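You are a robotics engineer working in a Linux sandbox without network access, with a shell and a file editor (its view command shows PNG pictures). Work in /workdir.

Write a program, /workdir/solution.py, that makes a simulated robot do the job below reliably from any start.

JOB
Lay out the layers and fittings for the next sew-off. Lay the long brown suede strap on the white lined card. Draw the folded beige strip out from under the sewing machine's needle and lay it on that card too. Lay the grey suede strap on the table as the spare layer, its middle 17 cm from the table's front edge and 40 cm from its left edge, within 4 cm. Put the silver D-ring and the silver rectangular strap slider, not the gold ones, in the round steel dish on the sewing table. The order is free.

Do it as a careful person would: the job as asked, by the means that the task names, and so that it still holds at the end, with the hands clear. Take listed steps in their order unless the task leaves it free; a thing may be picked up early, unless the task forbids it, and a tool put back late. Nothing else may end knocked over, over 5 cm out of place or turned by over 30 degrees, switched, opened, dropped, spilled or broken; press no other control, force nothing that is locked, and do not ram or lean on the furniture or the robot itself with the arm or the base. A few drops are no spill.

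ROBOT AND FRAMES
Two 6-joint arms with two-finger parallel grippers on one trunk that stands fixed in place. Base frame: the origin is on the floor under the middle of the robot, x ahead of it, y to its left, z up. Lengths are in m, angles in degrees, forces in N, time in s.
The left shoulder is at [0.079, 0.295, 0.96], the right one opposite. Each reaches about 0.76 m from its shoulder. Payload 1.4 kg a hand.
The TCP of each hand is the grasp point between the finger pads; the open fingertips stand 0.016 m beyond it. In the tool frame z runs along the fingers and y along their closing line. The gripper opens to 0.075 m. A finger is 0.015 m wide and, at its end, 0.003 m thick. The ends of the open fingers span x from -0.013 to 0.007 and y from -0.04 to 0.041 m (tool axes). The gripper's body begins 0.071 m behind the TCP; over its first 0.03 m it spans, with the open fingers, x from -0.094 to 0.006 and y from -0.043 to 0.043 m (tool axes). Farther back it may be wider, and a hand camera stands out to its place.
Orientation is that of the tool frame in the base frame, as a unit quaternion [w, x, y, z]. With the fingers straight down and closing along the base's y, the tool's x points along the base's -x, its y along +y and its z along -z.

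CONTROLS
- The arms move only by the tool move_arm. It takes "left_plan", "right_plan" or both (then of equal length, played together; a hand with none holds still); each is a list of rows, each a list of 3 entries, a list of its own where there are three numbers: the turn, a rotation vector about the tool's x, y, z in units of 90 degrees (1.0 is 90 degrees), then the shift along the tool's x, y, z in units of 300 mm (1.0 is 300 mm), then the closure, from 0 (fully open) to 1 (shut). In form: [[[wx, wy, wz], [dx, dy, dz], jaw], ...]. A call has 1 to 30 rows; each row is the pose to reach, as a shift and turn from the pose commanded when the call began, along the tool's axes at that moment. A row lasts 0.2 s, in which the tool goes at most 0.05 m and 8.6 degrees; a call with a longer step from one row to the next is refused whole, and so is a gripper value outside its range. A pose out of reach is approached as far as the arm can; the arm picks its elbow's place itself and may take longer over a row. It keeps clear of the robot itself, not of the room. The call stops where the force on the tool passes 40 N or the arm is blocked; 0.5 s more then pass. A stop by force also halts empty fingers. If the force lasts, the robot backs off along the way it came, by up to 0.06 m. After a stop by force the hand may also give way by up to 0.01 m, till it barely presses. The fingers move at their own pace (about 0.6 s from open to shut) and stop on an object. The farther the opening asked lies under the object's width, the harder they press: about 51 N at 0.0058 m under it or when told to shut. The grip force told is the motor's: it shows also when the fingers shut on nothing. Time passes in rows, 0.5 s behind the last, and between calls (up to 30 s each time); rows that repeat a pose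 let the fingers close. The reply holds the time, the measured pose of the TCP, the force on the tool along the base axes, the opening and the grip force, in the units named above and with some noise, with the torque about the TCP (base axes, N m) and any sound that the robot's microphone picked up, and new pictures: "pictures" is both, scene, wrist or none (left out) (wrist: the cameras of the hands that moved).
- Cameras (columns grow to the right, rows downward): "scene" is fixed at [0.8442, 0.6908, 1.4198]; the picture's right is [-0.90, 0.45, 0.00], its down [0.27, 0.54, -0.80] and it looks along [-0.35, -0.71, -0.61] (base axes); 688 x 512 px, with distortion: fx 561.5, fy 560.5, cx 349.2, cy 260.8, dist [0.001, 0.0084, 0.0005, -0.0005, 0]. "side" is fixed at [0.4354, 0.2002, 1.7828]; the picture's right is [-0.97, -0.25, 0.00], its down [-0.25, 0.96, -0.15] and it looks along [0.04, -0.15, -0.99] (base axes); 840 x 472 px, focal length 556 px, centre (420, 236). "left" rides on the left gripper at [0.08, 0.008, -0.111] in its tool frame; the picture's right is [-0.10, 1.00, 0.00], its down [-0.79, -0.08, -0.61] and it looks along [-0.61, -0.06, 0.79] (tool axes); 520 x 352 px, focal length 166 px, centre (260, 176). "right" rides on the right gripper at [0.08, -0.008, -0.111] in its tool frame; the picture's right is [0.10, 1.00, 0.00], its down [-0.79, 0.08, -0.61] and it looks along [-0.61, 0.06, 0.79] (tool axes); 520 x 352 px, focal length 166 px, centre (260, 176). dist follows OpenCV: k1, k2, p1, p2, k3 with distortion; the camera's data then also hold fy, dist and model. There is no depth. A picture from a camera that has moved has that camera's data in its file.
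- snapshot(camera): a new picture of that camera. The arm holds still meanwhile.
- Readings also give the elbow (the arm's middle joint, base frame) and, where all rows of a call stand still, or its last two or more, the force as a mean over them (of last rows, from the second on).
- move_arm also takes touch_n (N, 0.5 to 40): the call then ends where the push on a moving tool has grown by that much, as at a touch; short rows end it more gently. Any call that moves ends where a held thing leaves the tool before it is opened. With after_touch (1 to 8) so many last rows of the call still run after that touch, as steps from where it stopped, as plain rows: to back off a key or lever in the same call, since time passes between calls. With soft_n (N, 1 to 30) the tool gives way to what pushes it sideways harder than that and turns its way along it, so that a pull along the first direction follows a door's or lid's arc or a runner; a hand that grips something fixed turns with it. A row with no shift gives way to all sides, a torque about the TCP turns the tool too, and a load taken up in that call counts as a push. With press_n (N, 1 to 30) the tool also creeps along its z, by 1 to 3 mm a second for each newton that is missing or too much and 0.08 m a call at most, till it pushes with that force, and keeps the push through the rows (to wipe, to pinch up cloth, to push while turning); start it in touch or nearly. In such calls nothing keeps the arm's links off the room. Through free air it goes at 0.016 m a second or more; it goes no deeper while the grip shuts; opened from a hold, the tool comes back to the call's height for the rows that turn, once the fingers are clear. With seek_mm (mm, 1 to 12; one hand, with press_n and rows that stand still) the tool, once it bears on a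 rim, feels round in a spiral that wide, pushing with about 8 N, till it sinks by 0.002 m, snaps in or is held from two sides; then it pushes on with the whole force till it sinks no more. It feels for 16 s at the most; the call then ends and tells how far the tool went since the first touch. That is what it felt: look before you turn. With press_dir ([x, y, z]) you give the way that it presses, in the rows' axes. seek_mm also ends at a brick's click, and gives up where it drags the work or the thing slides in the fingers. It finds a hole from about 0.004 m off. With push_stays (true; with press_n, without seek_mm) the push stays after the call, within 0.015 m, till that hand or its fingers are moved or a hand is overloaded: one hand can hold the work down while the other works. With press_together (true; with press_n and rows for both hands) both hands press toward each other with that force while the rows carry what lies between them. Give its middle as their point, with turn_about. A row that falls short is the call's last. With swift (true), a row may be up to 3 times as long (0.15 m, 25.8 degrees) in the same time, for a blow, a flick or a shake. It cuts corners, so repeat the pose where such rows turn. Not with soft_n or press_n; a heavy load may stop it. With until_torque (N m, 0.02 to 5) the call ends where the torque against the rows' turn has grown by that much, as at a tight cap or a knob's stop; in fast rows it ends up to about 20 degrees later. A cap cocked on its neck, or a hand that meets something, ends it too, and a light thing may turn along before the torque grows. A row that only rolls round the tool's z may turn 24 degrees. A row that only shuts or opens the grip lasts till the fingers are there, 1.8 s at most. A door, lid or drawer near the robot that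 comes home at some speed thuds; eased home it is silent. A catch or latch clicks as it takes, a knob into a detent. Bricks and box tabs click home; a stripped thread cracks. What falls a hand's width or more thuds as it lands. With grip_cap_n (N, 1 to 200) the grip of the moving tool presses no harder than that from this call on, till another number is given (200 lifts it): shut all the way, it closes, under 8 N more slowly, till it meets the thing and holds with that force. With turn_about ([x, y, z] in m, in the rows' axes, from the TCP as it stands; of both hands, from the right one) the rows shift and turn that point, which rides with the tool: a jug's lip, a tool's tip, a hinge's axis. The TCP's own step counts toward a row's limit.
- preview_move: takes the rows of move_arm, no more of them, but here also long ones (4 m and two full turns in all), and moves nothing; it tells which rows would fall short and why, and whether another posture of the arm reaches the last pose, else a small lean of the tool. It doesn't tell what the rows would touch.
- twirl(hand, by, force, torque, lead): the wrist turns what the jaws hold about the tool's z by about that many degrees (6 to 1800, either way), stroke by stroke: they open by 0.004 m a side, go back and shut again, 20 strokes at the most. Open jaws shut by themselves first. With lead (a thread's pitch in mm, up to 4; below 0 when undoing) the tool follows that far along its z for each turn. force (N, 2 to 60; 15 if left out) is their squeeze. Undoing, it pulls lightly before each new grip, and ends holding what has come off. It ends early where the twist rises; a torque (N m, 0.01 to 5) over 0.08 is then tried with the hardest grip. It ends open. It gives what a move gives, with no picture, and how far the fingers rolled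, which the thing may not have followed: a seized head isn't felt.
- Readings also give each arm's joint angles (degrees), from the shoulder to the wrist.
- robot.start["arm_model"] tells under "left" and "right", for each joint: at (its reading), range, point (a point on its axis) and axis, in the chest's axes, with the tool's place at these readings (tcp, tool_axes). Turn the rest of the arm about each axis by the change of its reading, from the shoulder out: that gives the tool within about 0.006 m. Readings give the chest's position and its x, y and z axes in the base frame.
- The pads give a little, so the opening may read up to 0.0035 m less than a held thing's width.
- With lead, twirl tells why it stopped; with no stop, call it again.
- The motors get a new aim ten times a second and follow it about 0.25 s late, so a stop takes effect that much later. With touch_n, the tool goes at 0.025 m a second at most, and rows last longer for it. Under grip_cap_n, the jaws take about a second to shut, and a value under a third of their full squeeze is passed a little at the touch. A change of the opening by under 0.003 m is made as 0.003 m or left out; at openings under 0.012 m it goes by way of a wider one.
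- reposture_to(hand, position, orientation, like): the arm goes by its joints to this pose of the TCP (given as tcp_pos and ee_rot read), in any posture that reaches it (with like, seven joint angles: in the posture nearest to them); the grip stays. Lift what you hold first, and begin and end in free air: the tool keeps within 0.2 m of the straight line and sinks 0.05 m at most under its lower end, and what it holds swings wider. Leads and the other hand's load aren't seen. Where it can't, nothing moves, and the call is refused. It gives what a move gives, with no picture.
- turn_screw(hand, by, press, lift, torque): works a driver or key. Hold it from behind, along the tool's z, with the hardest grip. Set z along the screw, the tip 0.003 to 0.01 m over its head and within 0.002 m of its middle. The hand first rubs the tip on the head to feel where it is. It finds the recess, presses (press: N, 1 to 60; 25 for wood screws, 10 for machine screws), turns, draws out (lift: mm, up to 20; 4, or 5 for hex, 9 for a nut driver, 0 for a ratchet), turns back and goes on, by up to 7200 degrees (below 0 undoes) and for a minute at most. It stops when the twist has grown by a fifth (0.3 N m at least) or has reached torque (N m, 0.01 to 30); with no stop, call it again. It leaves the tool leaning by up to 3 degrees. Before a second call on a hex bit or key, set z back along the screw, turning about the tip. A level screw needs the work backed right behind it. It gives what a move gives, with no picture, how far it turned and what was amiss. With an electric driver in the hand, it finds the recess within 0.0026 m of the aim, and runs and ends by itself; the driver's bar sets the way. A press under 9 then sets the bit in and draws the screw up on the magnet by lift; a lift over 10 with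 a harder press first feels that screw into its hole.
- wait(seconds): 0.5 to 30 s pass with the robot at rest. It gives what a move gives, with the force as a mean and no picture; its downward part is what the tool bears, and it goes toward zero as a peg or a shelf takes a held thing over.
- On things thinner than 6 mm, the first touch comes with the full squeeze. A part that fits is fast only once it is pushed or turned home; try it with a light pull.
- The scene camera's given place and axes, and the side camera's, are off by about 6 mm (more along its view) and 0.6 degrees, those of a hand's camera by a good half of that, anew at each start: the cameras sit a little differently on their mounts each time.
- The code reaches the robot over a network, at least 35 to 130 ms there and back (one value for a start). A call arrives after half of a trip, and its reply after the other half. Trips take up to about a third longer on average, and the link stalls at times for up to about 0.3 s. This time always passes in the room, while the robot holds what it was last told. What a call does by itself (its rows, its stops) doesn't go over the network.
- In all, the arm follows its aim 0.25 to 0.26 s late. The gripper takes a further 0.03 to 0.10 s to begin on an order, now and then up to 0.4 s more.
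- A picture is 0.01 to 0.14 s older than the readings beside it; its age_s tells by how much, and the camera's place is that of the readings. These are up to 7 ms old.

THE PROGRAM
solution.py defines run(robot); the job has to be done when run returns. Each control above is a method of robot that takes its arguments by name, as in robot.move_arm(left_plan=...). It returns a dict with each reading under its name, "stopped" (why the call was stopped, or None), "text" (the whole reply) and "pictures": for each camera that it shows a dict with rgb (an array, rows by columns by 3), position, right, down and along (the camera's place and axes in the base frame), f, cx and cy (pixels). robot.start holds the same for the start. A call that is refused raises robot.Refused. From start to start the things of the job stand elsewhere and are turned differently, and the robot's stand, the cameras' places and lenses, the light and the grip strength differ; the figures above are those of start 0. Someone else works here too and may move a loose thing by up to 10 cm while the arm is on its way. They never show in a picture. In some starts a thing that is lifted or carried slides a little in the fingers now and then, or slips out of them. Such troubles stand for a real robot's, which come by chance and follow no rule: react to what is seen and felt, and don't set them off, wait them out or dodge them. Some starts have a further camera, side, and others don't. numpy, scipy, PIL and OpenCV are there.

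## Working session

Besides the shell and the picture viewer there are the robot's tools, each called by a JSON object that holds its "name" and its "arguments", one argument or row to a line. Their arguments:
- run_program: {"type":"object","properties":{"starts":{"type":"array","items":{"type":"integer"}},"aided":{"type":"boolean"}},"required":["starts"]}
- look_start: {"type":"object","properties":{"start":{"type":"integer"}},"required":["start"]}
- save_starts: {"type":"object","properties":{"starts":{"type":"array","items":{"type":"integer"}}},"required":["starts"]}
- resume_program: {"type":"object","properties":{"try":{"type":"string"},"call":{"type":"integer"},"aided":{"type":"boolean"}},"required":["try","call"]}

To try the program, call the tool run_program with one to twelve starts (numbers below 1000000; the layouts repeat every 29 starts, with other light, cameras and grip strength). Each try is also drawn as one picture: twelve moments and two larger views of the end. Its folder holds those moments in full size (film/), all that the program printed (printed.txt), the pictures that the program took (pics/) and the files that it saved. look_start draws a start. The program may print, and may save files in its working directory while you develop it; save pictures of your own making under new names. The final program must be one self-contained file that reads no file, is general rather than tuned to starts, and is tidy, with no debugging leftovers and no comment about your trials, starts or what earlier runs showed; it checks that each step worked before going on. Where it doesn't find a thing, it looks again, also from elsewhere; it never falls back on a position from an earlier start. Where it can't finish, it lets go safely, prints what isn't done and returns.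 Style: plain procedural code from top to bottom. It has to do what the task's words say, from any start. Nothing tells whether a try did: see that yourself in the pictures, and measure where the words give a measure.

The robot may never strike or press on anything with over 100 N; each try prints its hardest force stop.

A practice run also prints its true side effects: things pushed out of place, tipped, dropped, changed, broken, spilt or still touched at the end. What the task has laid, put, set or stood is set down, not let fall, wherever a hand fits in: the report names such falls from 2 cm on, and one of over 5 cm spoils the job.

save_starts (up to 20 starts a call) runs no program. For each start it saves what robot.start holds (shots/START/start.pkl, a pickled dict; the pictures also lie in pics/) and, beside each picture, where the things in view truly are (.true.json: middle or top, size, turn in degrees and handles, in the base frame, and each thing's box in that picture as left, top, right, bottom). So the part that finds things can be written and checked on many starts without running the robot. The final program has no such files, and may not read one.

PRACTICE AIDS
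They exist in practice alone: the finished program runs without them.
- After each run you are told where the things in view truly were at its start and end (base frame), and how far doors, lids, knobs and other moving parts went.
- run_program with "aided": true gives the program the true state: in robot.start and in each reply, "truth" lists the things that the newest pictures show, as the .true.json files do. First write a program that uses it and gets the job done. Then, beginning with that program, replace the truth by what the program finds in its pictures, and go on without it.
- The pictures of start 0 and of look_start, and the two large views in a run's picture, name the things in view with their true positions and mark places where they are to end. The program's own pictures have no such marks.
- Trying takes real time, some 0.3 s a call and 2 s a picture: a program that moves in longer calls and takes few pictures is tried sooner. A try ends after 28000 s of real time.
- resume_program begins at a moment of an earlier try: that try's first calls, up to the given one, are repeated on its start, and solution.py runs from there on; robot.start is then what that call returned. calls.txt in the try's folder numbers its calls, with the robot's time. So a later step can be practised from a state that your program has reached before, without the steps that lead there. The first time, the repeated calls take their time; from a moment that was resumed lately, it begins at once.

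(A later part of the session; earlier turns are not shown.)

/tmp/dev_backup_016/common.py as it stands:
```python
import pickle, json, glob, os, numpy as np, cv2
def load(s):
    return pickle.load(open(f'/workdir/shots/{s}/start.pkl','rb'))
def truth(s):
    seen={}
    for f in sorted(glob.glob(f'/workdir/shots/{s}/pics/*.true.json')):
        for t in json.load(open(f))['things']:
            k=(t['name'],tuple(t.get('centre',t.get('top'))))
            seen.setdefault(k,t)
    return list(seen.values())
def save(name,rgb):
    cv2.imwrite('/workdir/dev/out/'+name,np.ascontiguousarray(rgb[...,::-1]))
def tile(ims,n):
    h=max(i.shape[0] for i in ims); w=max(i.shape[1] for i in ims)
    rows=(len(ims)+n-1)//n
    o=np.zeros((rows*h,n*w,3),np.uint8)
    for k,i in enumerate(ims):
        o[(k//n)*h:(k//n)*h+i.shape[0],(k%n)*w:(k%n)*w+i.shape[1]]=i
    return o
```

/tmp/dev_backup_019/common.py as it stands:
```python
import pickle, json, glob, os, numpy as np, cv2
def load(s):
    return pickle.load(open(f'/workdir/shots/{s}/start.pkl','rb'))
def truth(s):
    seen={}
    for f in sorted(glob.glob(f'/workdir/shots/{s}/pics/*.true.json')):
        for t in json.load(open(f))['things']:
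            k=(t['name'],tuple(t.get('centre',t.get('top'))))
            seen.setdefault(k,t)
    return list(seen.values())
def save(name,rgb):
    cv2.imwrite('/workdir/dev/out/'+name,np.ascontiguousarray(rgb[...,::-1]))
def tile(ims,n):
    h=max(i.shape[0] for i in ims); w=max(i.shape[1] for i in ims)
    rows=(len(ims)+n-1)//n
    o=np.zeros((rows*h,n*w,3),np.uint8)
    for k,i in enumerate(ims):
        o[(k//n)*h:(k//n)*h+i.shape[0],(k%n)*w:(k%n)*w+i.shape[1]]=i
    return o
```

```bash
cd /workdir/dev && cat p2_see.py
```

```text
# ---------------------------------------------------------------- pictures

def log_colours(rgb):
    logs = np.log(cv2.GaussianBlur(rgb.astype(np.float32), (0, 0), 0.5) + 4)
    bright = logs[..., :2].mean(-1)
    return np.stack([bright, logs[..., 2] - bright, logs[..., 0] - logs[..., 1]], -1)


def develop(world, name, shot):
    """A distortion-free picture, with its colours told relative to the table top's."""
    rgb = np.asarray(shot["rgb"])
    if shot.get("dist") is not None:
        lens = np.array([[shot["f"], 0, shot["cx"] - 0.5], [0, shot.get("fy", shot["f"]), shot["cy"] - 0.5], [0, 0, 1]])
        plain = lens.copy()
        plain[1, 1] = shot["f"]
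        maps = cv2.initUndistortRectifyMap(lens, np.array(shot["dist"], float), None, plain, rgb.shape[1::-1], cv2.CV_32FC1)
        rgb = cv2.remap(rgb, *maps, cv2.INTER_LINEAR, borderMode=cv2.BORDER_REPLICATE)
    picture = {"name": name, "f": shot["f"], "centre": np.array([shot["cx"], shot["cy"]]) - 0.5,
               "position": np.array(shot["position"]), "colours": log_colours(rgb),
               "axes": np.column_stack([shot["right"], shot["down"], shot["along"]])}
    if name in HANDS:
        tcp, tool = read_pose(world, name)
        picture.update(position=(picture["position"] - tcp) @ tool, axes=tool.T @ picture["axes"], joints=joints_of(world, name))
    picture["free"] = free_pixels(world, picture)
    sample = cv2.blur(picture["colours"], (4, 4))[::4, ::4].reshape(-1, 3)
    weight = np.exp(3 * np.minimum(sample[:, 0], np.percentile(sample[:, 0], 90)))
    weight *= picture["free"][::4, ::4].ravel()
    if TABLE in world:
        rows, columns = np.mgrid[:rgb.shape[0]:4, :rgb.shape[1]:4]
        spots = on_plane(camera_of(world, picture), np.c_[columns.ravel(), rows.ravel()], TABLE_Z)
        weight *= 0.02 + (inside_table(world[TABLE], spots) > 0.02) * (to_local(world[TABLE], spots)[:, 0] < 0.3)
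    counts, blues, reds = np.histogram2d(sample[:, 1], sample[:, 2], (60, 60), ((-1.2, -0.2), (-0.15, 0.45)), weights=weight)
    blue, red = np.unravel_index(cv2.GaussianBlur(counts, (0, 0), 1.5).argmax(), counts.shape)
    near = (np.abs(sample[:, 1] - blues[blue]) < 0.06) & (np.abs(sample[:, 2] - reds[red]) < 0.04)
    picture["colours"] -= np.average(sample, 0, weights=weight * near + 1e-9).astype(np.float32)
    return picture


def joints_of(world, hand):
    return np.radians(world["reading"][hand + "_joint angles"])[JOINTS]


def read_pose(world, hand):
    w, x, y, z = world["reading"][hand + "_ee_rot"]
    return np.array(world["reading"][hand + "_tcp_pos"]), Rotation.from_quat([x, y, z, w]).as_matrix()


def free_pixels(world, picture):
    """0 where the robot itself stands in the picture, else 1."""
    camera, free = camera_of(world, picture), np.ones(picture["colours"].shape[:2], np.uint8)
    for hand in HANDS:
        (centres,), radii = body_spheres(world["arms"][hand], joints_of(world, hand), world["reading"][hand + "_finger_gap"])
        for (x, y), depth, radius in zip(project(camera, centres), (centres - camera["position"]) @ camera["axes"][:, 2], radii):
            if depth > 1.5 * radius:
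                cv2.circle(free, (int(x), int(y)), int(5 + camera["f"] * radius / depth), 0, -1)
    grid = np.stack(np.meshgrid([-1, 1], np.linspace(-1, 1, 15), [-1, 1]), -1).reshape(-1, 3)
    corners = project(camera, SHELF[0] + grid * (SHELF[1] + 0.01))
    corners = corners[corners[:, 0] > -5000].astype(np.int32)
    if len(corners):
        cv2.fillConvexPoly(free, cv2.convexHull(corners), 0)
    return free


def camera_of(world, picture):
    """Where the picture's camera truly stood, as far as its errors are known."""
    if picture["name"] in HANDS:
        arm = world["arms"][picture["name"]]
        (tcp,), (rotation,) = forward(arm, picture["joints"])[:2]
        position = tcp + rotation @ (picture["position"] + arm["mount error"])
    else:
        error = world["camera errors"][picture["name"]]
        rotation, position = turn(error[:3]), picture["position"] + error[3:]
    return {"position": position, "axes": rotation @ picture["axes"], "f": picture["f"], "centre": picture["centre"]}


def project(camera, points):
    local = (points - camera["position"]) @ camera["axes"]
    ahead = local[..., 2:] > 0.01
    return np.where(ahead, camera["f"] * local[..., :2] / np.where(ahead, local[..., 2:], 1) + camera["centre"], -1e4)


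def on_plane(camera, pixels, z):
    rays = at_height((pixels - camera["centre"]) / camera["f"], 1.0) @ camera["axes"].T
    length = (z - camera["position"][2]) / np.minimum(rays[..., 2], -1e-3)
    return camera["position"] + rays * length[..., None]


def sample_at(picture, pixels):
    """The colours at a grid of pixels, and whether each lies in the picture and clear of the robot."""
    pixels = np.clip(pixels, -1e4, 1e4).astype(np.float32)
    colours = cv2.remap(picture["colours"], pixels, None, cv2.INTER_LINEAR, borderMode=cv2.BORDER_REPLICATE)
    return colours, cv2.remap(picture["free"], pixels, None, cv2.INTER_NEAREST) > 0


def top_view(world, picture, frame, low, high, step, z):
    """The picture laid onto a level plane: columns run along the frame's x, rows along its y."""
    camera = camera_of(world, picture)
    local = np.stack(np.meshgrid(np.arange(low[0], high[0], step), np.arange(low[1], high[1], step)), -1)
    points = at_height(to_base(frame, local), z)
    colours, seen = sample_at(picture, project(camera, points))
    seen &= pixel_size(camera, points) < 0.012
    return {"colours": colours, "shaded": colours, "seen": seen, "points": points, "step": step, "yaw": frame[2], "camera": camera}


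def pixel_size(camera, points):
    """The length of level ground that one pixel covers at these points."""
    rays = points - camera["position"]
    depth = np.maximum(rays @ camera["axes"][:, 2], 1e-3)
    return depth / camera["f"] * np.sqrt(np.linalg.norm(rays, axis=-1) / np.abs(rays[..., 2]))


def smooth(image, sigma):
    """A wide Gaussian blur, done at a smaller size."""
    small = cv2.resize(image, None, fx=min(1, 3 / sigma), fy=min(1, 3 / sigma), interpolation=cv2.INTER_AREA)
    return cv2.resize(cv2.GaussianBlur(small, (0, 0), min(sigma, 3)), image.shape[1::-1])


def table_view(world, picture, near, reach, step, z):
    """A top view round a spot, or of the table's front half, with shading and shadows taken out."""
    table = world[TABLE]
    middle = (0.22, -0.64) if near is None else to_local(table, near)
    half = np.array((0.26, 0.66) if near is None else (reach, reach))
    view = top_view(world, picture, table, middle - half, middle + half, step, z)
    colours, shade = view["colours"], 0
    view["seen"] &= inside_table(table, view["points"]) > -0.8 * (z - TABLE_Z)
    view["seen"] &= pixel_size(view["camera"], view["points"]) < 0.007
    for low, high in (((-0.7, -0.15, -0.04), (0.3, 0.07, 0.05)), ((-0.15, -0.05, -0.025), (0.2, 0.04, 0.025))):
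        bare = view["seen"] & ((cv2.blur(colours - shade, (3, 3)) > low) & (cv2.blur(colours - shade, (3, 3)) < high)).all(-1)
        weight = bare.astype(np.float32)
        shade = smooth(colours * weight[..., None], 0.025 / step) / (smooth(weight, 0.025 / step)[..., None] + 0.005)
    view["colours"] = colours - shade
    return view


# ---------------------------------------------------------------- finding things

def is_bare(colours):
    return ((colours > (-0.5, -0.12, -0.06)) & (colours < (0.4, 0.1, 0.06))).all(-1)


def best_fit(view, evidence, shape, reach, period, last=None):
    """Slide and turn a shape over the evidence; gives the best place, or the last if nearly as good, and its score."""
    size = int(reach / view["step"])
    grid = np.stack(np.meshgrid(*[np.arange(-size, size + 1) * view["step"]] * 2), -1)
    padded = np.pad(evidence.astype(np.float32), size)
    angles, corner = np.arange(0, period, 12 * DEG), np.zeros(2, int)
    for _ in range(2):
        scores = np.array([cv2.matchTemplate(padded, shape(to_local(np.array([0, 0, a]), grid)).astype(np.float32), cv2.TM_CCORR)
                           for a in angles])
        best, *cell = np.unravel_index(scores.argmax(), scores.shape)
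        place = np.append(view["points"][tuple(corner + cell)][:2], angles[best] + view["yaw"])
        corner = np.maximum(np.array(cell) - 6, 0)
        padded = padded[corner[0]:cell[0] + 7 + 2 * size, corner[1]:cell[1] + 7 + 2 * size]
        angles = angles[best] + np.arange(-9, 9.1, 1.5) * DEG
    if last is not None and (shape(to_local(last, view["points"])) * evidence).sum() > scores.max() - 0.12:
        place = last
    return place, float(scores.max())


def colour_evidence(view, name):
    """1 where the view has the thing's colour, -1 on bare table, 0 where something else hides both."""
    colours = cv2.GaussianBlur(view["shaded" if name == STRIP else "colours"], (0, 0), 0.002 / view["step"])
    if name == STRIP:
        pink = colours[..., 2] + 0.3 * colours[..., 1]
        return np.clip(pink / 0.012 - 1.6, -1, 1) * (pink < 0.11) * (colours[..., 0] > -0.9) * (colours[..., 1] < 0.08) * view["seen"]
    colours, wanted = colours @ SHADOW_PROOF, COLOUR[name] @ SHADOW_PROOF
    share = colours @ wanted / (wanted @ wanted)
    apart = np.linalg.norm(colours - np.clip(share, 0, 1.1)[..., None] * wanted, axis=-1)
    return np.clip(4 * share - 2, -1, 1) * (apart < 0.1 + 0.2 * np.linalg.norm(wanted)) * view["seen"]


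def find_sheet(world, picture, name, near=None):
    """The card or a layer: a rectangle of its own colour, in part hidden by the layers that may lie on it."""
    view = table_view(world, picture, near, 0.2, 0.003 if near is None else 0.002, TABLE_Z + TOP[name])
    view["seen"] &= ~behind_dish(world, view)
    evidence, half = colour_evidence(view, name), np.array(SIZE[name]) / 2
    if name == STRIP:
        evidence = evidence * ~on_offcuts(world, view)
    own, covered = evidence > 0.5, np.zeros(evidence.shape, bool)
    for cover in COVERS.get(name, ()):
        if near is not None and cover in world and CARD in world and footprint_distance(world, CARD, world[cover]) < 0.03:
            covered |= ~own & (colour_evidence(view, cover) > 0) & (footprint_distance(world, cover, view["points"]) < 0.04)

    def shape(local):
        distance = box_distance(local, half)
        return np.clip(0.5 - distance / view["step"], 0, 1) * view["step"] ** 2 / (4 * half.prod())

    place, score = best_fit(view, np.where(covered, 0.05, evidence), shape, 0.085, np.pi, world.get(name) if name == CARD else None)
    local = to_local(place, view["points"])
    distance = box_distance(local, half)
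    inner, lane = distance < 0, own & (box_distance(local, half * [2, 1]) < 0)
    if not (own & inner).any():
        return {"place": place, "score": 0.0}
    if name == STRIP:  # its end curls up, so it looks longer than it is
        place[:2] = to_base(place, (local[lane][:, 0].mean(), 0))
    score = (score + 0.45 * covered[inner].mean()) / max(view["seen"][inner].mean(), 0.6)
    score -= (own | (inside_table(world[TABLE], view["points"]) < 0))[(distance > 0.008) & (distance < 0.02)].mean()
    return {"place": place, "score": float(min(score, 0.25 + 5 * own[inner].mean()))}


def behind_dish(world, view):
    """Where the dish stands in a view, or hides what is behind it."""
    if DISH not in world:
        return np.zeros(view["seen"].shape, bool)
    rays = view["camera"]["position"] - view["points"]
    rim = view["points"] + rays * (TABLE_Z + DISH_HEIGHT - view["points"][..., 2:]) / rays[..., 2:]
    return np.minimum(footprint_distance(world, DISH, rim), footprint_distance(world, DISH, view["points"]) + 0.015) < 0


def find_offcuts(world, pictures):
    """The spots of the table on which other beige suede lies."""
    views = [table_view(world, picture, None, 0, 0.004, TABLE_Z + TOP[BROWN]) for picture in pictures]
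    evidence = sum(colour_evidence(view, STRIP) / pixel_size(view["camera"], view["points"]) ** 2 for view in views)
    return views[0]["points"][cv2.medianBlur((evidence > 0).astype(np.uint8), 3) > 0][:, :2]


def on_offcuts(world, view):
    return KDTree(np.vstack([world["offcuts"], (0, 0)])).query(view["points"][..., :2], distance_upper_bound=0.01)[0] < 0.01


def find_strip_end(world, pictures):
    """The strip's near end: beige at the height of the machine's bed in all the pictures, with the olive bed round it.

    Glare on the bed is told from the strip by being bluer. Views from low in front count less, as they tell
    the end's distance badly; those past the machine's head don't count.
    """
    table, step, suede, around, total = world[TABLE], 0.002, 0, 0, 0.005
    for picture in pictures:
        view = top_view(world, picture, table, (0.2, -1.3), (0.6, -0.2), step, BED_Z + 0.0075)
        rays = view["camera"]["position"] - view["points"]
        back, left = np.moveaxis(rays[..., :2] @ axes_of(table).T / rays[..., 2:], -1, 0)
        weight = view["seen"] * (back < np.maximum(0.03, 0.9 * left)) / (1 + 4 * back ** 2)
        weight = weight * np.minimum(1, 0.002 / pixel_size(view["camera"], view["points"])) ** 2
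        bright, blue = view["colours"][..., 0], cv2.blur(view["colours"], (3, 3))[..., 1]
        beige = np.maximum(colour_evidence(view, STRIP), 0) * np.clip(5 * bright + 2.2, 0, 1) * np.clip(-25 * blue - 1.5, 0, 1)
        olive = np.clip(-10 * blue - 0.5, 0.3, 1)
        suede, around, total = suede + weight * beige, around + weight * (1 - beige) * olive, total + weight
    x, y = np.meshgrid(*[np.arange(-0.07, 0.0701, step)] * 2)
    lane = np.abs(y) < SIZE[STRIP][1] / 2
    inner, ahead = lane & (x >= 0) & (x < 0.04), lane & (x < -0.01)
    outer = (x > -0.018) & (x < 0.03) & (np.abs(y) < 0.04) & ~inner
    shares = [cv2.filter2D(image / total, -1, mask / mask.sum()) for image, mask in ((suede, inner), (around, outer), (suede, ahead))]
    scores = shares[0] * shares[1] * (1 - shares[2]) ** 2
    if MACHINE in world:
        scores *= box_distance(to_local(world[MACHINE], view["points"]) + (0.03, 0), (0.06, 0.04)) < 0
    cell = np.unravel_index(scores.argmax(), scores.shape)
    return {"place": np.append(view["points"][cell][:2], table[2]), "score": scores[cell]}


def find_dish(world, picture, near=None):
    """The dish, seen from well above: a disc at the height of its rim, as blue as the card but darker or brighter."""
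    view = table_view(world, picture, near, 0.25, 0.003, TABLE_Z + DISH_HEIGHT)
    rays = view["camera"]["position"] - view["points"]
    seen = view["seen"] & (rays[..., 2] > 0.42 * np.linalg.norm(rays, axis=-1))
    bright, blue, red = np.moveaxis(cv2.GaussianBlur(view["colours"], (0, 0), 1.0), -1, 0)
    steel = (blue > 0.09) & (red < 0.05) & (bright > -1.3) & (np.abs(bright - 0.05) > 0.08)
    bare = (blue < 0.06) & (bright > -0.6)

    def shape(local):
        radius = np.linalg.norm(local, axis=-1)
        disc, rim = radius < DISH_RADIUS - 0.002, (radius > DISH_RADIUS + 0.003) & (radius < DISH_RADIUS + 0.02)
        return 0.7 * disc / disc.sum() - 0.3 * rim / rim.sum()

    place, score = best_fit(view, (steel * 1.0 - bare) * seen, shape, 0.1, 0.1, world.get(DISH) if near is not None else None)
    hidden = ~seen & (inside_table(world[TABLE], view["points"]) > 0)
    return {"place": place, "score": score / max(1 - np.abs(shape(to_local(place, view["points"])))[hidden].sum(), 0.6)}


def wire_distance(name, local):
    """Distance from the middle line of a fitting's wire."""
    x, y = local[..., 0], local[..., 1]
    if name == SLIDER:
        frame = np.abs(box_distance(local, np.array([0.0122, 0.0097])) - 0.004)
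        return np.minimum(frame, np.hypot(x, np.maximum(np.abs(y) - 0.0137, 0)))
    bow = np.hypot(x, np.maximum(y + 0.003, 0)) - 0.0138
    return np.abs(np.maximum(bow, -0.0107 - y))


def fit_wire(view, evidence, name):
    """The place where a fitting's wire suits a small view best, and the correlation there."""
    blur = float(np.hypot(0.0014, 0.7 * pixel_size(view["camera"], view["points"].mean((0, 1)))))

    def shape(local):
        wire, disc = np.exp(-0.5 * (wire_distance(name, local) / blur) ** 2), np.linalg.norm(local, axis=-1) < 0.025
        wire = (wire - wire[disc].mean()) * disc
        return wire / np.linalg.norm(wire)

    place, score = best_fit(view, evidence, shape, 0.025, 2 * np.pi if name == RING else np.pi)
    patch = evidence[np.linalg.norm(to_local(place, view["points"]), axis=-1) < 0.025]
    return {"place": place, "score": float(score / (np.linalg.norm(patch - patch.mean()) + 0.3))}


def find_fittings(world, picture, near=None):
    """The best silver D-ring and the best silver slider on the table, by name. Gold is told by being much yellower."""
    view = table_view(world, picture, near, 0.14, 0.001, TABLE_Z + TOP[RING])
    levels = np.clip(view["colours"] * 100 + 160, 0, 255).astype(np.uint8)
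    apart = (levels - cv2.medianBlur(levels, 21).astype(np.float32)) / 100
    evidence = np.minimum(np.abs(apart[..., 0]) + 1.5 * np.maximum(apart[..., 1], 0), 0.5) * view["seen"]
    radius = np.hypot(*np.meshgrid(*[np.arange(-28, 29) * 0.001] * 2))
    hoop, around = (radius > 0.009) & (radius < 0.019), (radius > 0.022) & (radius < 0.028)
    promise = cv2.filter2D(evidence, -1, hoop / hoop.sum()) - cv2.filter2D(evidence, -1, around / around.sum())
    bare = view["seen"] & is_bare(cv2.blur(view["colours"], (5, 5)))
    promise[cv2.filter2D(bare.astype(np.float32), -1, around / around.sum()) < 0.45] = 0
    promise[pixel_size(view["camera"], view["points"]) > 0.0025] = 0
    found = {}
    for _ in range(6):
        row, column = np.unravel_index(promise.argmax(), promise.shape)
        if promise[row, column] < 0.005:
            break
        cv2.circle(promise, (int(column), int(row)), 22, 0, -1)
        window = np.s_[max(row - 32, 0):row + 33, max(column - 32, 0):column + 33]
        fits = {name: fit_wire(dict(view, points=view["points"][window]), evidence[window], name) for name in FITTINGS}
        name = max(fits, key=lambda key: fits[key]["score"])
        wire = wire_distance(name, to_local(fits[name]["place"], view["points"][window])) < 0.003
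        say("CAND", name, fits[name], view["colours"][window][wire].mean(0), pixel_size(view["camera"], view["points"][row, column])) if "cands" in world else 0
        bright, blue, _ = view["colours"][window][wire].mean(0)
        if bright > -0.8 and blue > -0.05 and (name not in found or fits[name]["score"] > found[name]["score"]):
            found[name] = fits[name]
    return found


def find_in_dish(world, picture, name):
    """A fitting on the dish's shiny floor, apart from the other fitting: thin lines, be they bright or dark."""
    view = table_view(world, picture, world[DISH], 0.08, 0.001, TABLE_Z + DISH_FLOOR + TOP[name])
    bright, disc = view["colours"][..., 0].copy(), cv2.getStructuringElement(cv2.MORPH_ELLIPSE, (7, 7))
    lines = cv2.morphologyEx(bright, cv2.MORPH_CLOSE, disc) - cv2.morphologyEx(bright, cv2.MORPH_OPEN, disc)
    floor = view["seen"] & (footprint_distance(world, DISH, view["points"]) < -0.016)
    other = FITTINGS[name == RING]
    if other in world:
        floor &= footprint_distance(world, other, view["points"]) > 0.003
    return fit_wire(view, np.minimum(lines, 0.4) * floor, name)
```

```bash
cd /workdir/dev && cat p3_cal.py; cat t_skew.py; cat t_plan.py; cat ed.py; cat score.py
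```

```text
# ---------------------------------------------------------------- the table, and the errors of arms and cameras

def find_table(world, pictures):
    """The table's rough place: the rectangle of its size that holds most of its colour and least floor."""
    step, best = 0.01, (-np.inf, None)
    cells = tuple(int(side / step) for side in TABLE_SIZE)
    for yaw in np.arange(-80, 81, 2.5) * DEG:
        evidence = 0
        for picture in pictures:
            view = top_view(world, picture, np.array([0, 0, yaw]), (-0.1, -1.5), (1.6, 1.5), step, TABLE_Z)
            sharpness = np.minimum(1, 0.003 / pixel_size(view["camera"], view["points"]))
            floor = (view["colours"][..., 0] < -0.3) & (view["colours"][..., 1] > 0.1)
            evidence = evidence + (is_bare(view["colours"]) - 0.6 * floor - 0.02) * view["seen"] * sharpness
        sums = cv2.boxFilter(evidence, -1, cells, anchor=(0, cells[1] - 1), normalize=False, borderType=cv2.BORDER_CONSTANT)
        cell = np.unravel_index(sums[:, :80].argmax(), sums[:, :80].shape)
        if sums[cell] > best[0]:
            best = sums[cell], np.append(view["points"][cell][:2], yaw)
    return best[1]


def outline(name):
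    """Spots along a sheet's edges, or the table's front and left edge, and the inward normals there."""
    if name == TABLE:
        corners, spacing = np.array([[0.6, 0], [0, 0], [0, -1.2]]), 0.025
    else:
        corners, spacing = np.array(SIZE[name]) / 2 * [[1, 1], [-1, 1], [-1, -1], [1, -1], [1, 1]], 0.008
    spots, normals = [], []
    for start, end in zip(corners, corners[1:]):
        length = np.linalg.norm(end - start)
        along = (end - start) / length
        for distance in np.arange(0.8 * spacing, length - spacing / 2, spacing):
            spots.append(start + distance * along)
            normals.append([-along[1], along[0]])
    return np.array(spots), np.array(normals)


def sight_edges(world, picture, name, place, search):
    """The pixels at which a thing's edges show, within so many pixels of where they are expected."""
    camera, (spots, normals) = camera_of(world, picture), outline(name)
    pixels, inner, beside = (project(camera, at_height(to_base(place, spots + nudge), TABLE_Z + TOP[name]))
                             for nudge in (0, 0.001 * normals, 0.001 * normals[:, ::-1]))
    across = (beside - pixels)[:, ::-1] * [1, -1]
    across *= (np.sign((across * (inner - pixels)).sum(1)) / (np.linalg.norm(across, axis=1) + 1e-9))[:, None]
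    offsets = np.arange(-search - 2, search + 2.1, 0.5)
    colours, seen = sample_at(picture, pixels[:, None] + offsets[:, None] * across[:, None])
    wanted = COLOUR[name] * COLOUR_WEIGHT
    step = (colours[:, 8:] - colours[:, :-8]) * COLOUR_WEIGHT / np.linalg.norm(wanted)
    share = step @ wanted / np.linalg.norm(wanted)
    good = seen[:, 8:] & seen[:, :-8] & (share > 0.45) & (np.linalg.norm(step, axis=-1) < 1.2 * share)
    good &= is_bare(colours[:, 8:]) if name == TABLE else is_bare(colours[:, :-8]) & (share < 1.6)
    slope = (colours[:, 5:-3] - colours[:, 3:-5]) * COLOUR_WEIGHT @ wanted * good
    peak = np.clip(slope.argmax(1), 1, slope.shape[1] - 2)
    before, top, after = (slope[np.arange(len(peak)), peak + k] for k in (-1, 0, 1))
    offset = offsets[4 + peak] + np.clip(0.25 * (before - after) / np.minimum(before - 2 * top + after, -1e-9), -0.25, 0.25)
    found = (before > 0) & (top > 0) & (after > 0)
    return {"name": name, "spots": spots[found], "across": across[found], "pixels": (pixels + offset[:, None] * across)[found]}


def adjust(world, pictures, sightings, tolerance):
    """Fit the errors of arms and cameras, and the places of table and sheets, to the sighted edges."""
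    unknowns = [(world[name], np.array([1.0, 1.0, 3.0])) for name in (TABLE, CARD, BROWN, GREY) if name in world]
    free = 3 * len(unknowns)
    for arm in world["arms"].values():
        unknowns += [(arm["joint error"], np.full(6, 0.05)), (arm["shift"], np.full(3, 0.025))]
    unknowns += [(error, np.repeat([0.01, 0.008], 3)) for error in world["camera errors"].values()]
    spread = np.concatenate([scale for _, scale in unknowns])

    def misses(values):
        for (target, _), part in zip(unknowns, np.split(values, np.cumsum([len(scale) for _, scale in unknowns]))):
            target[:] = part
        parts = []
        for picture, edges in zip(pictures, sightings):
            camera = camera_of(world, picture)
            for edge in edges:
                points = at_height(to_base(world[edge["name"]], edge["spots"]), TABLE_Z + TOP[edge["name"]])
                parts.append(((project(camera, points) - edge["pixels"]) * edge["across"]).sum(1))
        return np.concatenate(parts)

    values = np.concatenate([target for target, _ in unknowns])
    prior = np.diag(1 / spread ** 2)
    for scale in tolerance * np.array([4, 2, 1, 1]):
        miss = misses(values)
        jacobian = np.array([misses(values + nudge) - miss for nudge in 1e-6 * np.eye(len(values))]) / 1e-6
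        weight = 0.15 / (1 + (miss / scale) ** 2)
        pull = prior[:, free:] @ values[free:]
        values = values - np.linalg.solve(jacobian * weight @ jacobian.T + prior, jacobian @ (weight * miss) + pull)
    misses(values)
    say("miss", np.median(np.abs(misses(values))).round(2)) if tolerance < 1 else 0


def measure_mount(arm, pictures):
    """How far the hand camera sits from its given place, from where the open fingertips show."""
    brightest = np.max([np.exp(picture["colours"][..., 0]) for picture in pictures], 0)
    camera = dict(pictures[0])
    rows, targets = [0.2 * np.eye(3)], [np.zeros(3)]
    for corner in TIP_CORNERS:
        low = project(camera, corner).astype(int) - 14
        window = cv2.resize(brightest[low[1]:low[1] + 29, low[0]:low[0] + 29], None, fx=4, fy=4, interpolation=cv2.INTER_CUBIC)
        _, labels = cv2.connectedComponents((window < 0.55 * np.median(window[:20])).astype(np.uint8))
        row, column = np.nonzero(labels == labels[-1, window[-1].argmin()])
        if row.min() > 4:
            pixel = low + (np.array([column[row < row.min() + 6].mean(), row.min()]) + 0.5) / 4 - 0.5
            ray = camera["axes"] @ np.append((pixel - camera["centre"]) / camera["f"], 1)
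            rows.append(np.eye(3) - np.outer(ray, ray) / (ray @ ray))
            targets.append(rows[-1] @ (corner - camera["position"]))
    arm["mount error"] = np.linalg.lstsq(np.vstack(rows), np.concatenate(targets), rcond=None)[0]


def note_best(world, name, finds, within):
    """Note the place on which most of these finds of a thing agree, from the best of them."""
    finds = [found for found in finds if found]

    def support(found):
        return found["score"] + sum(other["score"] - 0.4 for other in finds if np.linalg.norm(other["place"][:2] - found["place"][:2]) < within)

    if finds:
        world[name] = max(finds, key=support)["place"].copy()


def calibrate(world, pictures):
    """Learn the errors of arms and cameras from pictures of the table's edges, the card and the straps.

    The grey strap has the floor's colour, so it is looked for only when the table's edges are well known.
    """
    for hand in HANDS:
        measure_mount(world["arms"][hand], [picture for picture in pictures if picture["name"] == hand])
    sightings = [[sight_edges(world, picture, TABLE, world[TABLE], 22)] for picture in pictures]
    for names in ((CARD, BROWN), (GREY,)):
        for name in names:
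            finds = [find(world, picture, name) for picture in pictures]
            note_best(world, name, finds, 0.05)
            for picture, edges, found in zip(pictures, sightings, finds):
                if found and found["score"] > 0.4 and np.linalg.norm(found["place"][:2] - world[name][:2]) < 0.09:
                    place = np.append(found["place"][:2], world[name][2] + wrap(found["place"][2] - world[name][2], np.pi))
                    edges.append(sight_edges(world, picture, name, place, 6))
        adjust(world, pictures, sightings, 3.0)
    for search in (7, 3):
        sightings = [[sight_edges(world, picture, name, world[name], search) for name in (TABLE, CARD, BROWN, GREY) if name in world]
                     for picture in pictures]
        adjust(world, pictures, sightings, search / 5)


from t_see import *
import re
for run in [r for p in sys.argv[1:] for r in sorted(glob.glob('/workdir/runs/'+p+'*'))]:
    L=pickle.load(open(run+'/log.pkl','rb')); T=open(run+'/say.txt').read()
    if not L[0][2].get('truth'): continue
    for m in re.finditer(r'drawn .*\n(\d+) pinch beige strip (\w+) cost \S+ tilt (\d+) offset (\S+)\n(\d+) touch \[(.*)\] (\d) (\S+)\n(\d+) gap (\S+) \S+ \[(.*)\]\n(?:.*find.*\n)*(\d+) lay cost \S+ tilt (\d+).*\n(?:.*(?:find|lay cost).*\n)*(\d+) touch .*\n(\d+) release (\S+)',T):
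        h=m.group(2); W=[l[3] for l in L[:int(m.group(12))] if l[3]][-1]
        def rel(i):
            while 'left_tcp_pos' not in L[i][2]: i-=1
            W['reading']=L[i][2]; tip,tool=pose_of(W,h); fr=np.r_[tip[:2],np.arctan2(-tool[0,1],tool[1,1])]
            for l in L[i::-1]:
                for t in l[2].get('truth') or []:
                    if t['name']=='folded suede strip': return to_local(fr,np.array(t['centre']))*1000,to_local(fr,np.mean(t['own_corners'],0))*1000,(t['centre'][2]-tip[2])*1000
        a=rel(int(m.group(5))-1); b=rel(int(m.group(12))+1); c=rel(int(m.group(15))-1)
        t=np.array(m.group(6).split(),float)*1000; g=np.array(m.group(11).split(),float)*1000
        print('%s %s t%s>%s touch %3.0f/%s gap %3.1f rise %3.0f | before %3.0f,%3.0f end y%3.0f | held %3.0f,%3.0f z%3.0f end y%3.0f | laid %3.0f,%3.0f'%(run[14:17]+run[-4:],h[0],m.group(3),m.group(13),t[2],m.group(7),float(m.group(10))*1000,g[2]-t[2],*a[0],a[1][1],*b[0],b[2],b[1][1],*c[0]))
from t_see import *
def full(s):
    d=load(s); w=mkworld(d,s); w.update(places(s)); w['load']=[]; w['bed level']=BED_Z+0.005; w['parked']={'left':True,'right':True}
    w['strip end']=w[MACHINE]=np.r_[to_base(w[TABLE],[0.358+float(sys.argv[1]),-0.663]),w[TABLE][2]]
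    return w
def desc(w,p): return '%s %.1f d%d t%d s%d'%(p['hand'][0],p['cost'],round(1000*to_local(w['strip end'],p['tip'])[0]),round(p['tilt']/DEG),round((np.arctan2(-p['tool'][0,1],p['tool'][1,1])-w[TABLE][2])/DEG))
if __name__=='__main__':
  for s in (map(int,sys.argv[2:]) if sys.argv[2:] else range(29)):
    w=full(s); t0=time.time(); p=plan_pinch(w,STRIP,step=DRAW); o=desc(w,p)
    w['strip end']=w['strip end']+np.append(path_of(w,DRAW)[-1][:2],0)
    p=plan_pinch(w,STRIP,[p['hand']],LIFT); l=plan_lay(w,p['hand'],goal_of(w,STRIP),p)
    print('%2d'%s,o,'|',desc(w,p),'| lay %.1f t%d turn %d'%(l['cost'],round(l['tilt']/DEG),round(wrap(l['heading']-w[CARD][2],np.pi)/DEG)),'%.0fs'%(time.time()-t0))
import re
def sub(f,a,b):
    s=open(f).read(); assert s.count(a)==1,(f,a,s.count(a)); open(f,'w').write(s.replace(a,b))
def subfn(f,name,new):
    s=open(f).read(); m=re.search(r'^def %s\(.*?(?=^def |^# -----|\Z)'%name,s,re.S|re.M); assert m,name
    open(f,'w').write(s[:m.start()]+(new.strip('\n')+'\n\n\n' if new else '')+s[m.end():])
# score.py NNN : truth over time in aided runs
from t_see import *
import re
def state(tr,old):
    o=dict(old)
    for t in tr:
        n={'job card':CARD,'D-ring':RING,'strap slider':SLIDER,'fittings dish':DISH,'folded suede strip':STRIP}.get(t['name'])
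        if t['name']=='suede strap':
            n=min((BROWN,GREY),key=lambda k:0) if False else None
            n=t.get('id') or None
        if n in (CARD,RING,SLIDER,DISH): o[n]=np.array([*t['centre'][:2],t.get('yaw',0)*DEG])
        elif n==STRIP: o[n]=np.array(t['centre'])
    return o
for run in sorted(glob.glob('/workdir/runs/'+sys.argv[1]+'*')):
    L=pickle.load(open(run+'/log.pkl','rb')); T=open(run+'/say.txt').read()
    marks=[(int(a),b) for a,b in re.findall(r'(\d+) ===== (.*)',T)]+[(len(L),'end')]
    S={}; out=[]; c0=None; straps=[]
    for i,l in enumerate(L):
        tr=l[2].get('truth') or []
        S=state(tr,S)
        st=[t for t in tr if t['name']=='suede strap']
        if len(st)==2: straps=st
        if c0 is None and CARD in S: c0=S[CARD]
        for a,b in marks:
            if a==i+1 and b in ('grey strap','end') and STRIP in S:
                br=min(straps,key=lambda t:np.linalg.norm(np.array(t['centre'][:2])-S[CARD][:2]))
                f=lambda p:'%d,%d'%tuple((to_local(S[CARD],p)*1000).round())
                out.append('%s: strip %s%s card %d/%d°'%(b[:3],f(S[STRIP]),' brown '+f(br['centre']),np.linalg.norm((S[CARD]-c0)[:2])*1000,wrap(S[CARD][2]-c0[2])/DEG))
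    print(run[14:],' | '.join(out))
```

```bash
cd /workdir/dev && python3 t_skew.py 033 034 038 2>&1 | tail -30
```

```text
033t223 l t44>40 touch  -0/1 gap 6.8 rise  12 | before  34,  2 end y  9 | held  30, -1 z  5 end y  3 | laid  29, -2
033t228 l t50>40 touch   2/1 gap 3.2 rise   9 | before  27, -3 end y -5 | held  27, -1 z  2 end y  1 | laid  26, -1
033t232 r t44>40 touch  -2/0 gap 6.2 rise  15 | before  28, -5 end y-10 | held  30, -6 z  7 end y -5 | laid  29, -7
033t233 l t51>40 touch  -3/0 gap 4.6 rise  11 | before  29,  0 end y  5 | held  31, -7 z  8 end y -6 | laid  30, -5
033t234 r t56>40 touch  -1/0 gap 4.2 rise  16 | before  26, -1 end y-11 | held  26, -1 z -1 end y  3 | laid  26,  1
033t235 r t40>40 touch  -3/0 gap 4.4 rise   9 | before  30,  2 end y -3 | held  29, -2 z 15 end y  4 | laid  26, -3
034t236 l t59>40 touch   0/1 gap 5.9 rise  14 | before  27, -9 end y  1 | held  38, -8 z -2 end y-11 | laid  38, -7
034t237 r t44>45 touch  -3/0 gap 4.9 rise   1 | before  32,  1 end y  0 | held  35, -4 z  6 end y -8 | laid  33, -4
034t238 r t41>40 touch  -1/0 gap 5.3 rise  -1 | before  26,  2 end y -2 | held  30, -6 z  8 end y-10 | laid  27, -3
034t240 r t41>35 touch  -4/0 gap 6.0 rise  15 | before  36, -3 end y-12 | held  15, -4 z  6 end y  5 | laid  14, -5
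034t245 r t59>45 touch  -1/0 gap 4.7 rise  10 | before  20,  1 end y -9 | held  19,  2 z  3 end y  5 | laid  18,  4
034t246 r t54>40 touch  -2/0 gap 4.3 rise  15 | before  28, 16 end y 19 | held  30,  3 z  2 end y  3 | laid  30,  3
038t236 l t59>45 touch   6/2 gap 1.0 rise  11 | before  25, -5 end y  7 | held  25, 16 z-25 end y 56 | laid  29, 19
038t238 l t59>45 touch  -2/0 gap 4.6 rise  -1 | before  33,  1 end y  1 | held  35, -4 z  1 end y-13 | laid  35, -5
038t249 r t56>45 touch  -2/0 gap 7.2 rise   9 | before  28,  2 end y  5 | held  33, -9 z  7 end y-16 | laid  32, -9
038t262 l t51>45 touch -12/0 gap 4.9 rise  -7 | before  36, -5 end y -3 | held  39, -3 z 37 end y -4 | laid  37, -1
038t265 l t59>45 touch   4/2 gap 2.9 rise  17 | before  27, 14 end y 23 | held  20,  3 z-18 end y  5 | laid  20,  2
038t274 r t59>45 touch  -3/0 gap 4.3 rise  15 | before  22, -5 end y-13 | held  21, -2 z -1 end y  2 | laid  21, -0
```

```bash
cd /workdir/dev && cat t_see.py trk.py; ls /workdir/runs | tail -20; sed -n '/beige strip/,$p' /workdir/runs/038_start236/say.txt | head -70
```

```text
import sys,time
sys.path.insert(0,'/workdir/dev')
from common import *
from geo import tabletf
for _f in ('p1_base.py','p2_see.py','p3_cal.py','p4_move.py','p5_plan.py','p6_job.py'): exec(compile(open('/workdir/dev/'+_f).read(),_f,'exec'))
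def say(*a): pass
def mkworld(d,s=None):
    w={'reading':d,'arms':{h:read_arm(d,h) for h in HANDS},'camera errors':{'scene':np.zeros(6),'side':np.zeros(6)}}
    if s is not None:
        T=tabletf(s); o=T([-0.01,0.76,0]); v=T([1,0,0])-T([0,0,0]); w['table']=np.array([o[0],o[1],np.arctan2(v[1],v[0])])
    return w
def places(s):
    T=tabletf(s); o={}
    for t in truth(s):
        n={'job card':CARD,'D-ring':RING,'strap slider':SLIDER,'fittings dish':DISH}.get(t['name'])
        if n: o[n]=np.array([*t['centre'][:2],t['yaw']*DEG])
        if t['name']=='suede strap':
            c=np.array(t['own_corners']); v=c[2]-c[1]
            o[BROWN if np.linalg.norm(T([0.16,0.36,0.76])-t['centre'])<0.03 else GREY]=np.array([*t['centre'][:2],np.arctan2(v[1],v[0])])
    return o
if __name__=='__main__':
  for s in range(int(sys.argv[1]),int(sys.argv[2])):
    d=load(s); w=mkworld(d,s); tr=places(s)
    for cam in sys.argv[3:]:
        t0=time.time(); p=develop(w,cam,d['pictures'][cam])
        f={n:find_sheet(w,p,n) for n in (CARD,BROWN,GREY)}; f[DISH]=find_dish(w,p); f.update(find_fittings(w,p))
        out=[]
        for n in (CARD,BROWN,GREY,DISH,RING,SLIDER):
            if n not in f: out.append('   --------   '); continue
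            e=f[n]['place']-tr[n]; dd=np.linalg.norm(e[:2])*1000
            out.append('%.2f%s%3d/%3d'%(f[n]['score'],'!!' if dd>45 else '  ',dd,0 if n==DISH else wrap(e[2],2*np.pi if n==RING else np.pi)/DEG))
        print('%2d %5s'%(s,cam),' |'.join(out),'%.1f'%(time.time()-t0))
def getlog(run):
    run=glob.glob('/workdir/runs/'+run+'*')[0]; return pickle.load(open(run+'/log.pkl','rb'))
def at(L,i):
    """world and developed picture at snapshot call i"""
    w=pickle.loads(pickle.dumps(L[i][3])); w['reading']=[l[2] for l in L[:i] if 'left_tcp_pos' in l[2]][-1]
    (c,sh),=L[i][2]['pictures'].items()
    return w,develop(w,c,sh)
def showview(v):
    c=v['colours']; return (np.clip(np.stack([c[...,0]*0.7+0.6,c[...,1]*2+0.4,c[...,2]*3+0.4],-1),0,1)*255*v['seen'][...,None]).astype(np.uint8)
def showev(e,k=1):
    return np.repeat((np.clip(e*k,-1,1)*127+128).astype(np.uint8)[...,None],3,-1)
# trk.py RUN lo hi : strip / brown / tip in card axes per call
from t_see import *
run=glob.glob('/workdir/runs/'+sys.argv[1]+'*')[0]; L=pickle.load(open(run+'/log.pkl','rb')); W=None; card=None; h='left'
for i,(n,k,r,snap) in enumerate(L):
    if snap: W=snap
    T={}
    for t in r.get('truth') or []:
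        T.setdefault(t['name'],[]).append(t)
    if 'job card' in T: t=T['job card'][0]; card=np.array([*t['centre'][:2],t['yaw']*DEG])
    if n=='move_arm': h='left' if 'left_plan' in k else 'right'
    if int(sys.argv[2])<=i<=int(sys.argv[3]) and 'left_tcp_pos' in r:
        W['reading']=r; tip,tool=pose_of(W,h); f=lambda p:np.append(to_local(card,np.array(p))*1000,(p[2]-0.76)*1000).round().astype(int)
        s=[f(t['centre']) for t in T.get('folded suede strip',[])]; b=[f(t['centre']) for t in T.get('suede strap',[]) if np.linalg.norm(np.array(t['centre'][:2])-card[:2])<0.12]
        c=[f(np.mean(t['own_corners'],0)) for t in T.get('folded suede strip',[])]
        print(i,n[:4],h[0],'tip',f(tip),'gap',r[h+'_finger_gap'],'strip',*s,'end',*c,'brown',*b,'card',(card*[1000,1000,1/DEG]).round().astype(int))
033_start233
033_start234
033_start235
033_start236
033_start237
034_start236
034_start237
034_start238
034_start240
034_start245
034_start246
035_start238
036_start236
037_start236
038_start236
038_start238
038_start249
038_start262
038_start265
038_start274
178 ===== beige strip
178 pinch beige strip left cost 3.3 tilt 74 offset -0.055
191 touch [ 0.0014 -0.0014  0.0051] 2 0.034
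193 gap 0.0341 4.8 [ 0.0027 -0.0024  0.0075]
197 drawn 0.0329 [-0.0701 -0.0007  0.0039]
201 pinch beige strip left cost 1.8 tilt 59 offset -0.029
209 touch [ 0.0003 -0.0014  0.006 ] 2 0.02
211 gap 0.001 59.9 [ 0.0036 -0.0109  0.0172]
214   find side card (array([0.607, 0.065, 1.934]), 0.47)
214 lay cost 0.9 tilt 45 heading 290
217   find left card (array([0.607, 0.065, 1.934]), 0.24)
218   find side card (array([0.607, 0.065, 1.934]), 0.51)
229 touch [ 0.0032 -0.001   0.0028] 2 0.028
230 release 0.0009 [ 0.0059 -0.0027  0.0209]
234   find scene beige strip (array([0.649, 0.099, 2.309]), 0.77)
234   find scene card (array([0.607, 0.065, 1.934]), 0.48)
235   find side beige strip (array([0.636, 0.098, 2.23 ]), 0.59)
235   find side card (array([0.607, 0.065, 1.934]), 0.51)
239   find left beige strip (array([0.63 , 0.093, 2.073]), 0.5)
239   find left card (array([0.617, 0.063, 1.916]), 0.53)
242   find left beige strip (array([0.629, 0.093, 2.152]), 0.48)
242   find left card (array([0.607, 0.065, 1.934]), 0.49)
245   find left beige strip (array([0.653, 0.078, 2.283]), 0.55)
245   find left card (array([0.607, 0.065, 1.934]), 0.51)
245 ===== beige strip
245 pinch beige strip left cost 5.2 tilt 45 offset -0.000
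248   find left beige strip (array([ 0.722, -0.019,  1.89 ]), 0.51)
248 pinch beige strip left cost inf tilt -25 offset -0.040
248 PRINT Mishap: no hand can get at the beige strip.
252   find scene beige strip (array([0.649, 0.097, 2.283]), 0.78)
252   find scene card (array([0.607, 0.065, 1.934]), 0.48)
253   find side beige strip (array([0.636, 0.099, 2.23 ]), 0.59)
253   find side card (array([0.607, 0.065, 1.934]), 0.51)
256   find right beige strip (array([0.619, 0.105, 2.047]), 0.28)
256   find right card (array([0.607, 0.065, 1.934]), 0.5)
259   find right beige strip (array([0.626, 0.093, 2.021]), 0.52)
259   find right card (array([0.615, 0.071, 1.89 ]), 0.5)
262   find right beige strip (array([0.619, 0.099, 1.916]), 0.27)
262   find right card (array([0.607, 0.065, 1.934]), 0.46)
262 ===== beige strip
262 pinch beige strip left cost 4.2 tilt 45 offset 0.040
267   find left beige strip (array([0.705, 0.009, 2.335]), 0.65)
267 pinch beige strip left cost 5.0 tilt 45 offset -0.040
270   find left dish (array([ 0.584, -0.141,  0.057]), 0.04)
271   find scene dish (array([ 0.357,  0.034, -0.074]), np.float64(0.36))
272   find side dish (array([ 0.584, -0.141,  0.057]), np.float64(0.91))
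272   find left beige strip (array([0.686, 0.046, 2.649]), 0.53)
272 pinch beige strip left cost 2.6 tilt 45 offset -0.020
276   find left beige strip (array([0.686, 0.047, 2.492]), 0.42)
276 pinch beige strip left cost 2.6 tilt 45 offset -0.020
289 touch [ 0.0031 -0.002   0.0087] 2 0.043
291 gap 0.0039 22.7 [ 0.0125 -0.0056  0.0194]
293   find side card (array([0.607, 0.065, 1.934]), 0.24)
294   find scene card (array([0.607, 0.065, 1.934]), 0.29)
294 lay cost 0.1 tilt 45 heading 290
298   find left card (array([0.607, 0.065, 1.934]), 0.34)
308 touch [ 0.0019 -0.0006  0.0102] 2 0.018
309 release 0.0039 [ 0.0021 -0.0007  0.0246]
313   find scene beige strip (array([0.612, 0.115, 1.681]), 0.79)
313   find scene card (array([0.617, 0.065, 1.916]), 0.62)
314   find side beige strip (array([0.609, 0.118, 1.759]), 0.55)
314   find side card (array([0.617, 0.065, 1.916]), 0.52)
318   find left beige strip (array([0.602, 0.125, 1.838]), 0.43)
318   find left card (array([0.617, 0.065, 1.916]), 0.5)
321   find left beige strip (array([0.599, 0.132, 1.759]), 0.4)
321   find left card (array([0.617, 0.065, 1.916]), 0.47)
324   find left beige strip (array([0.612, 0.103, 1.864]), 0.6)
324   find left card (array([0.617, 0.065, 1.916]), 0.53)
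324 ===== beige strip
324 pinch beige strip left cost 1.9 tilt 45 offset -0.040
```

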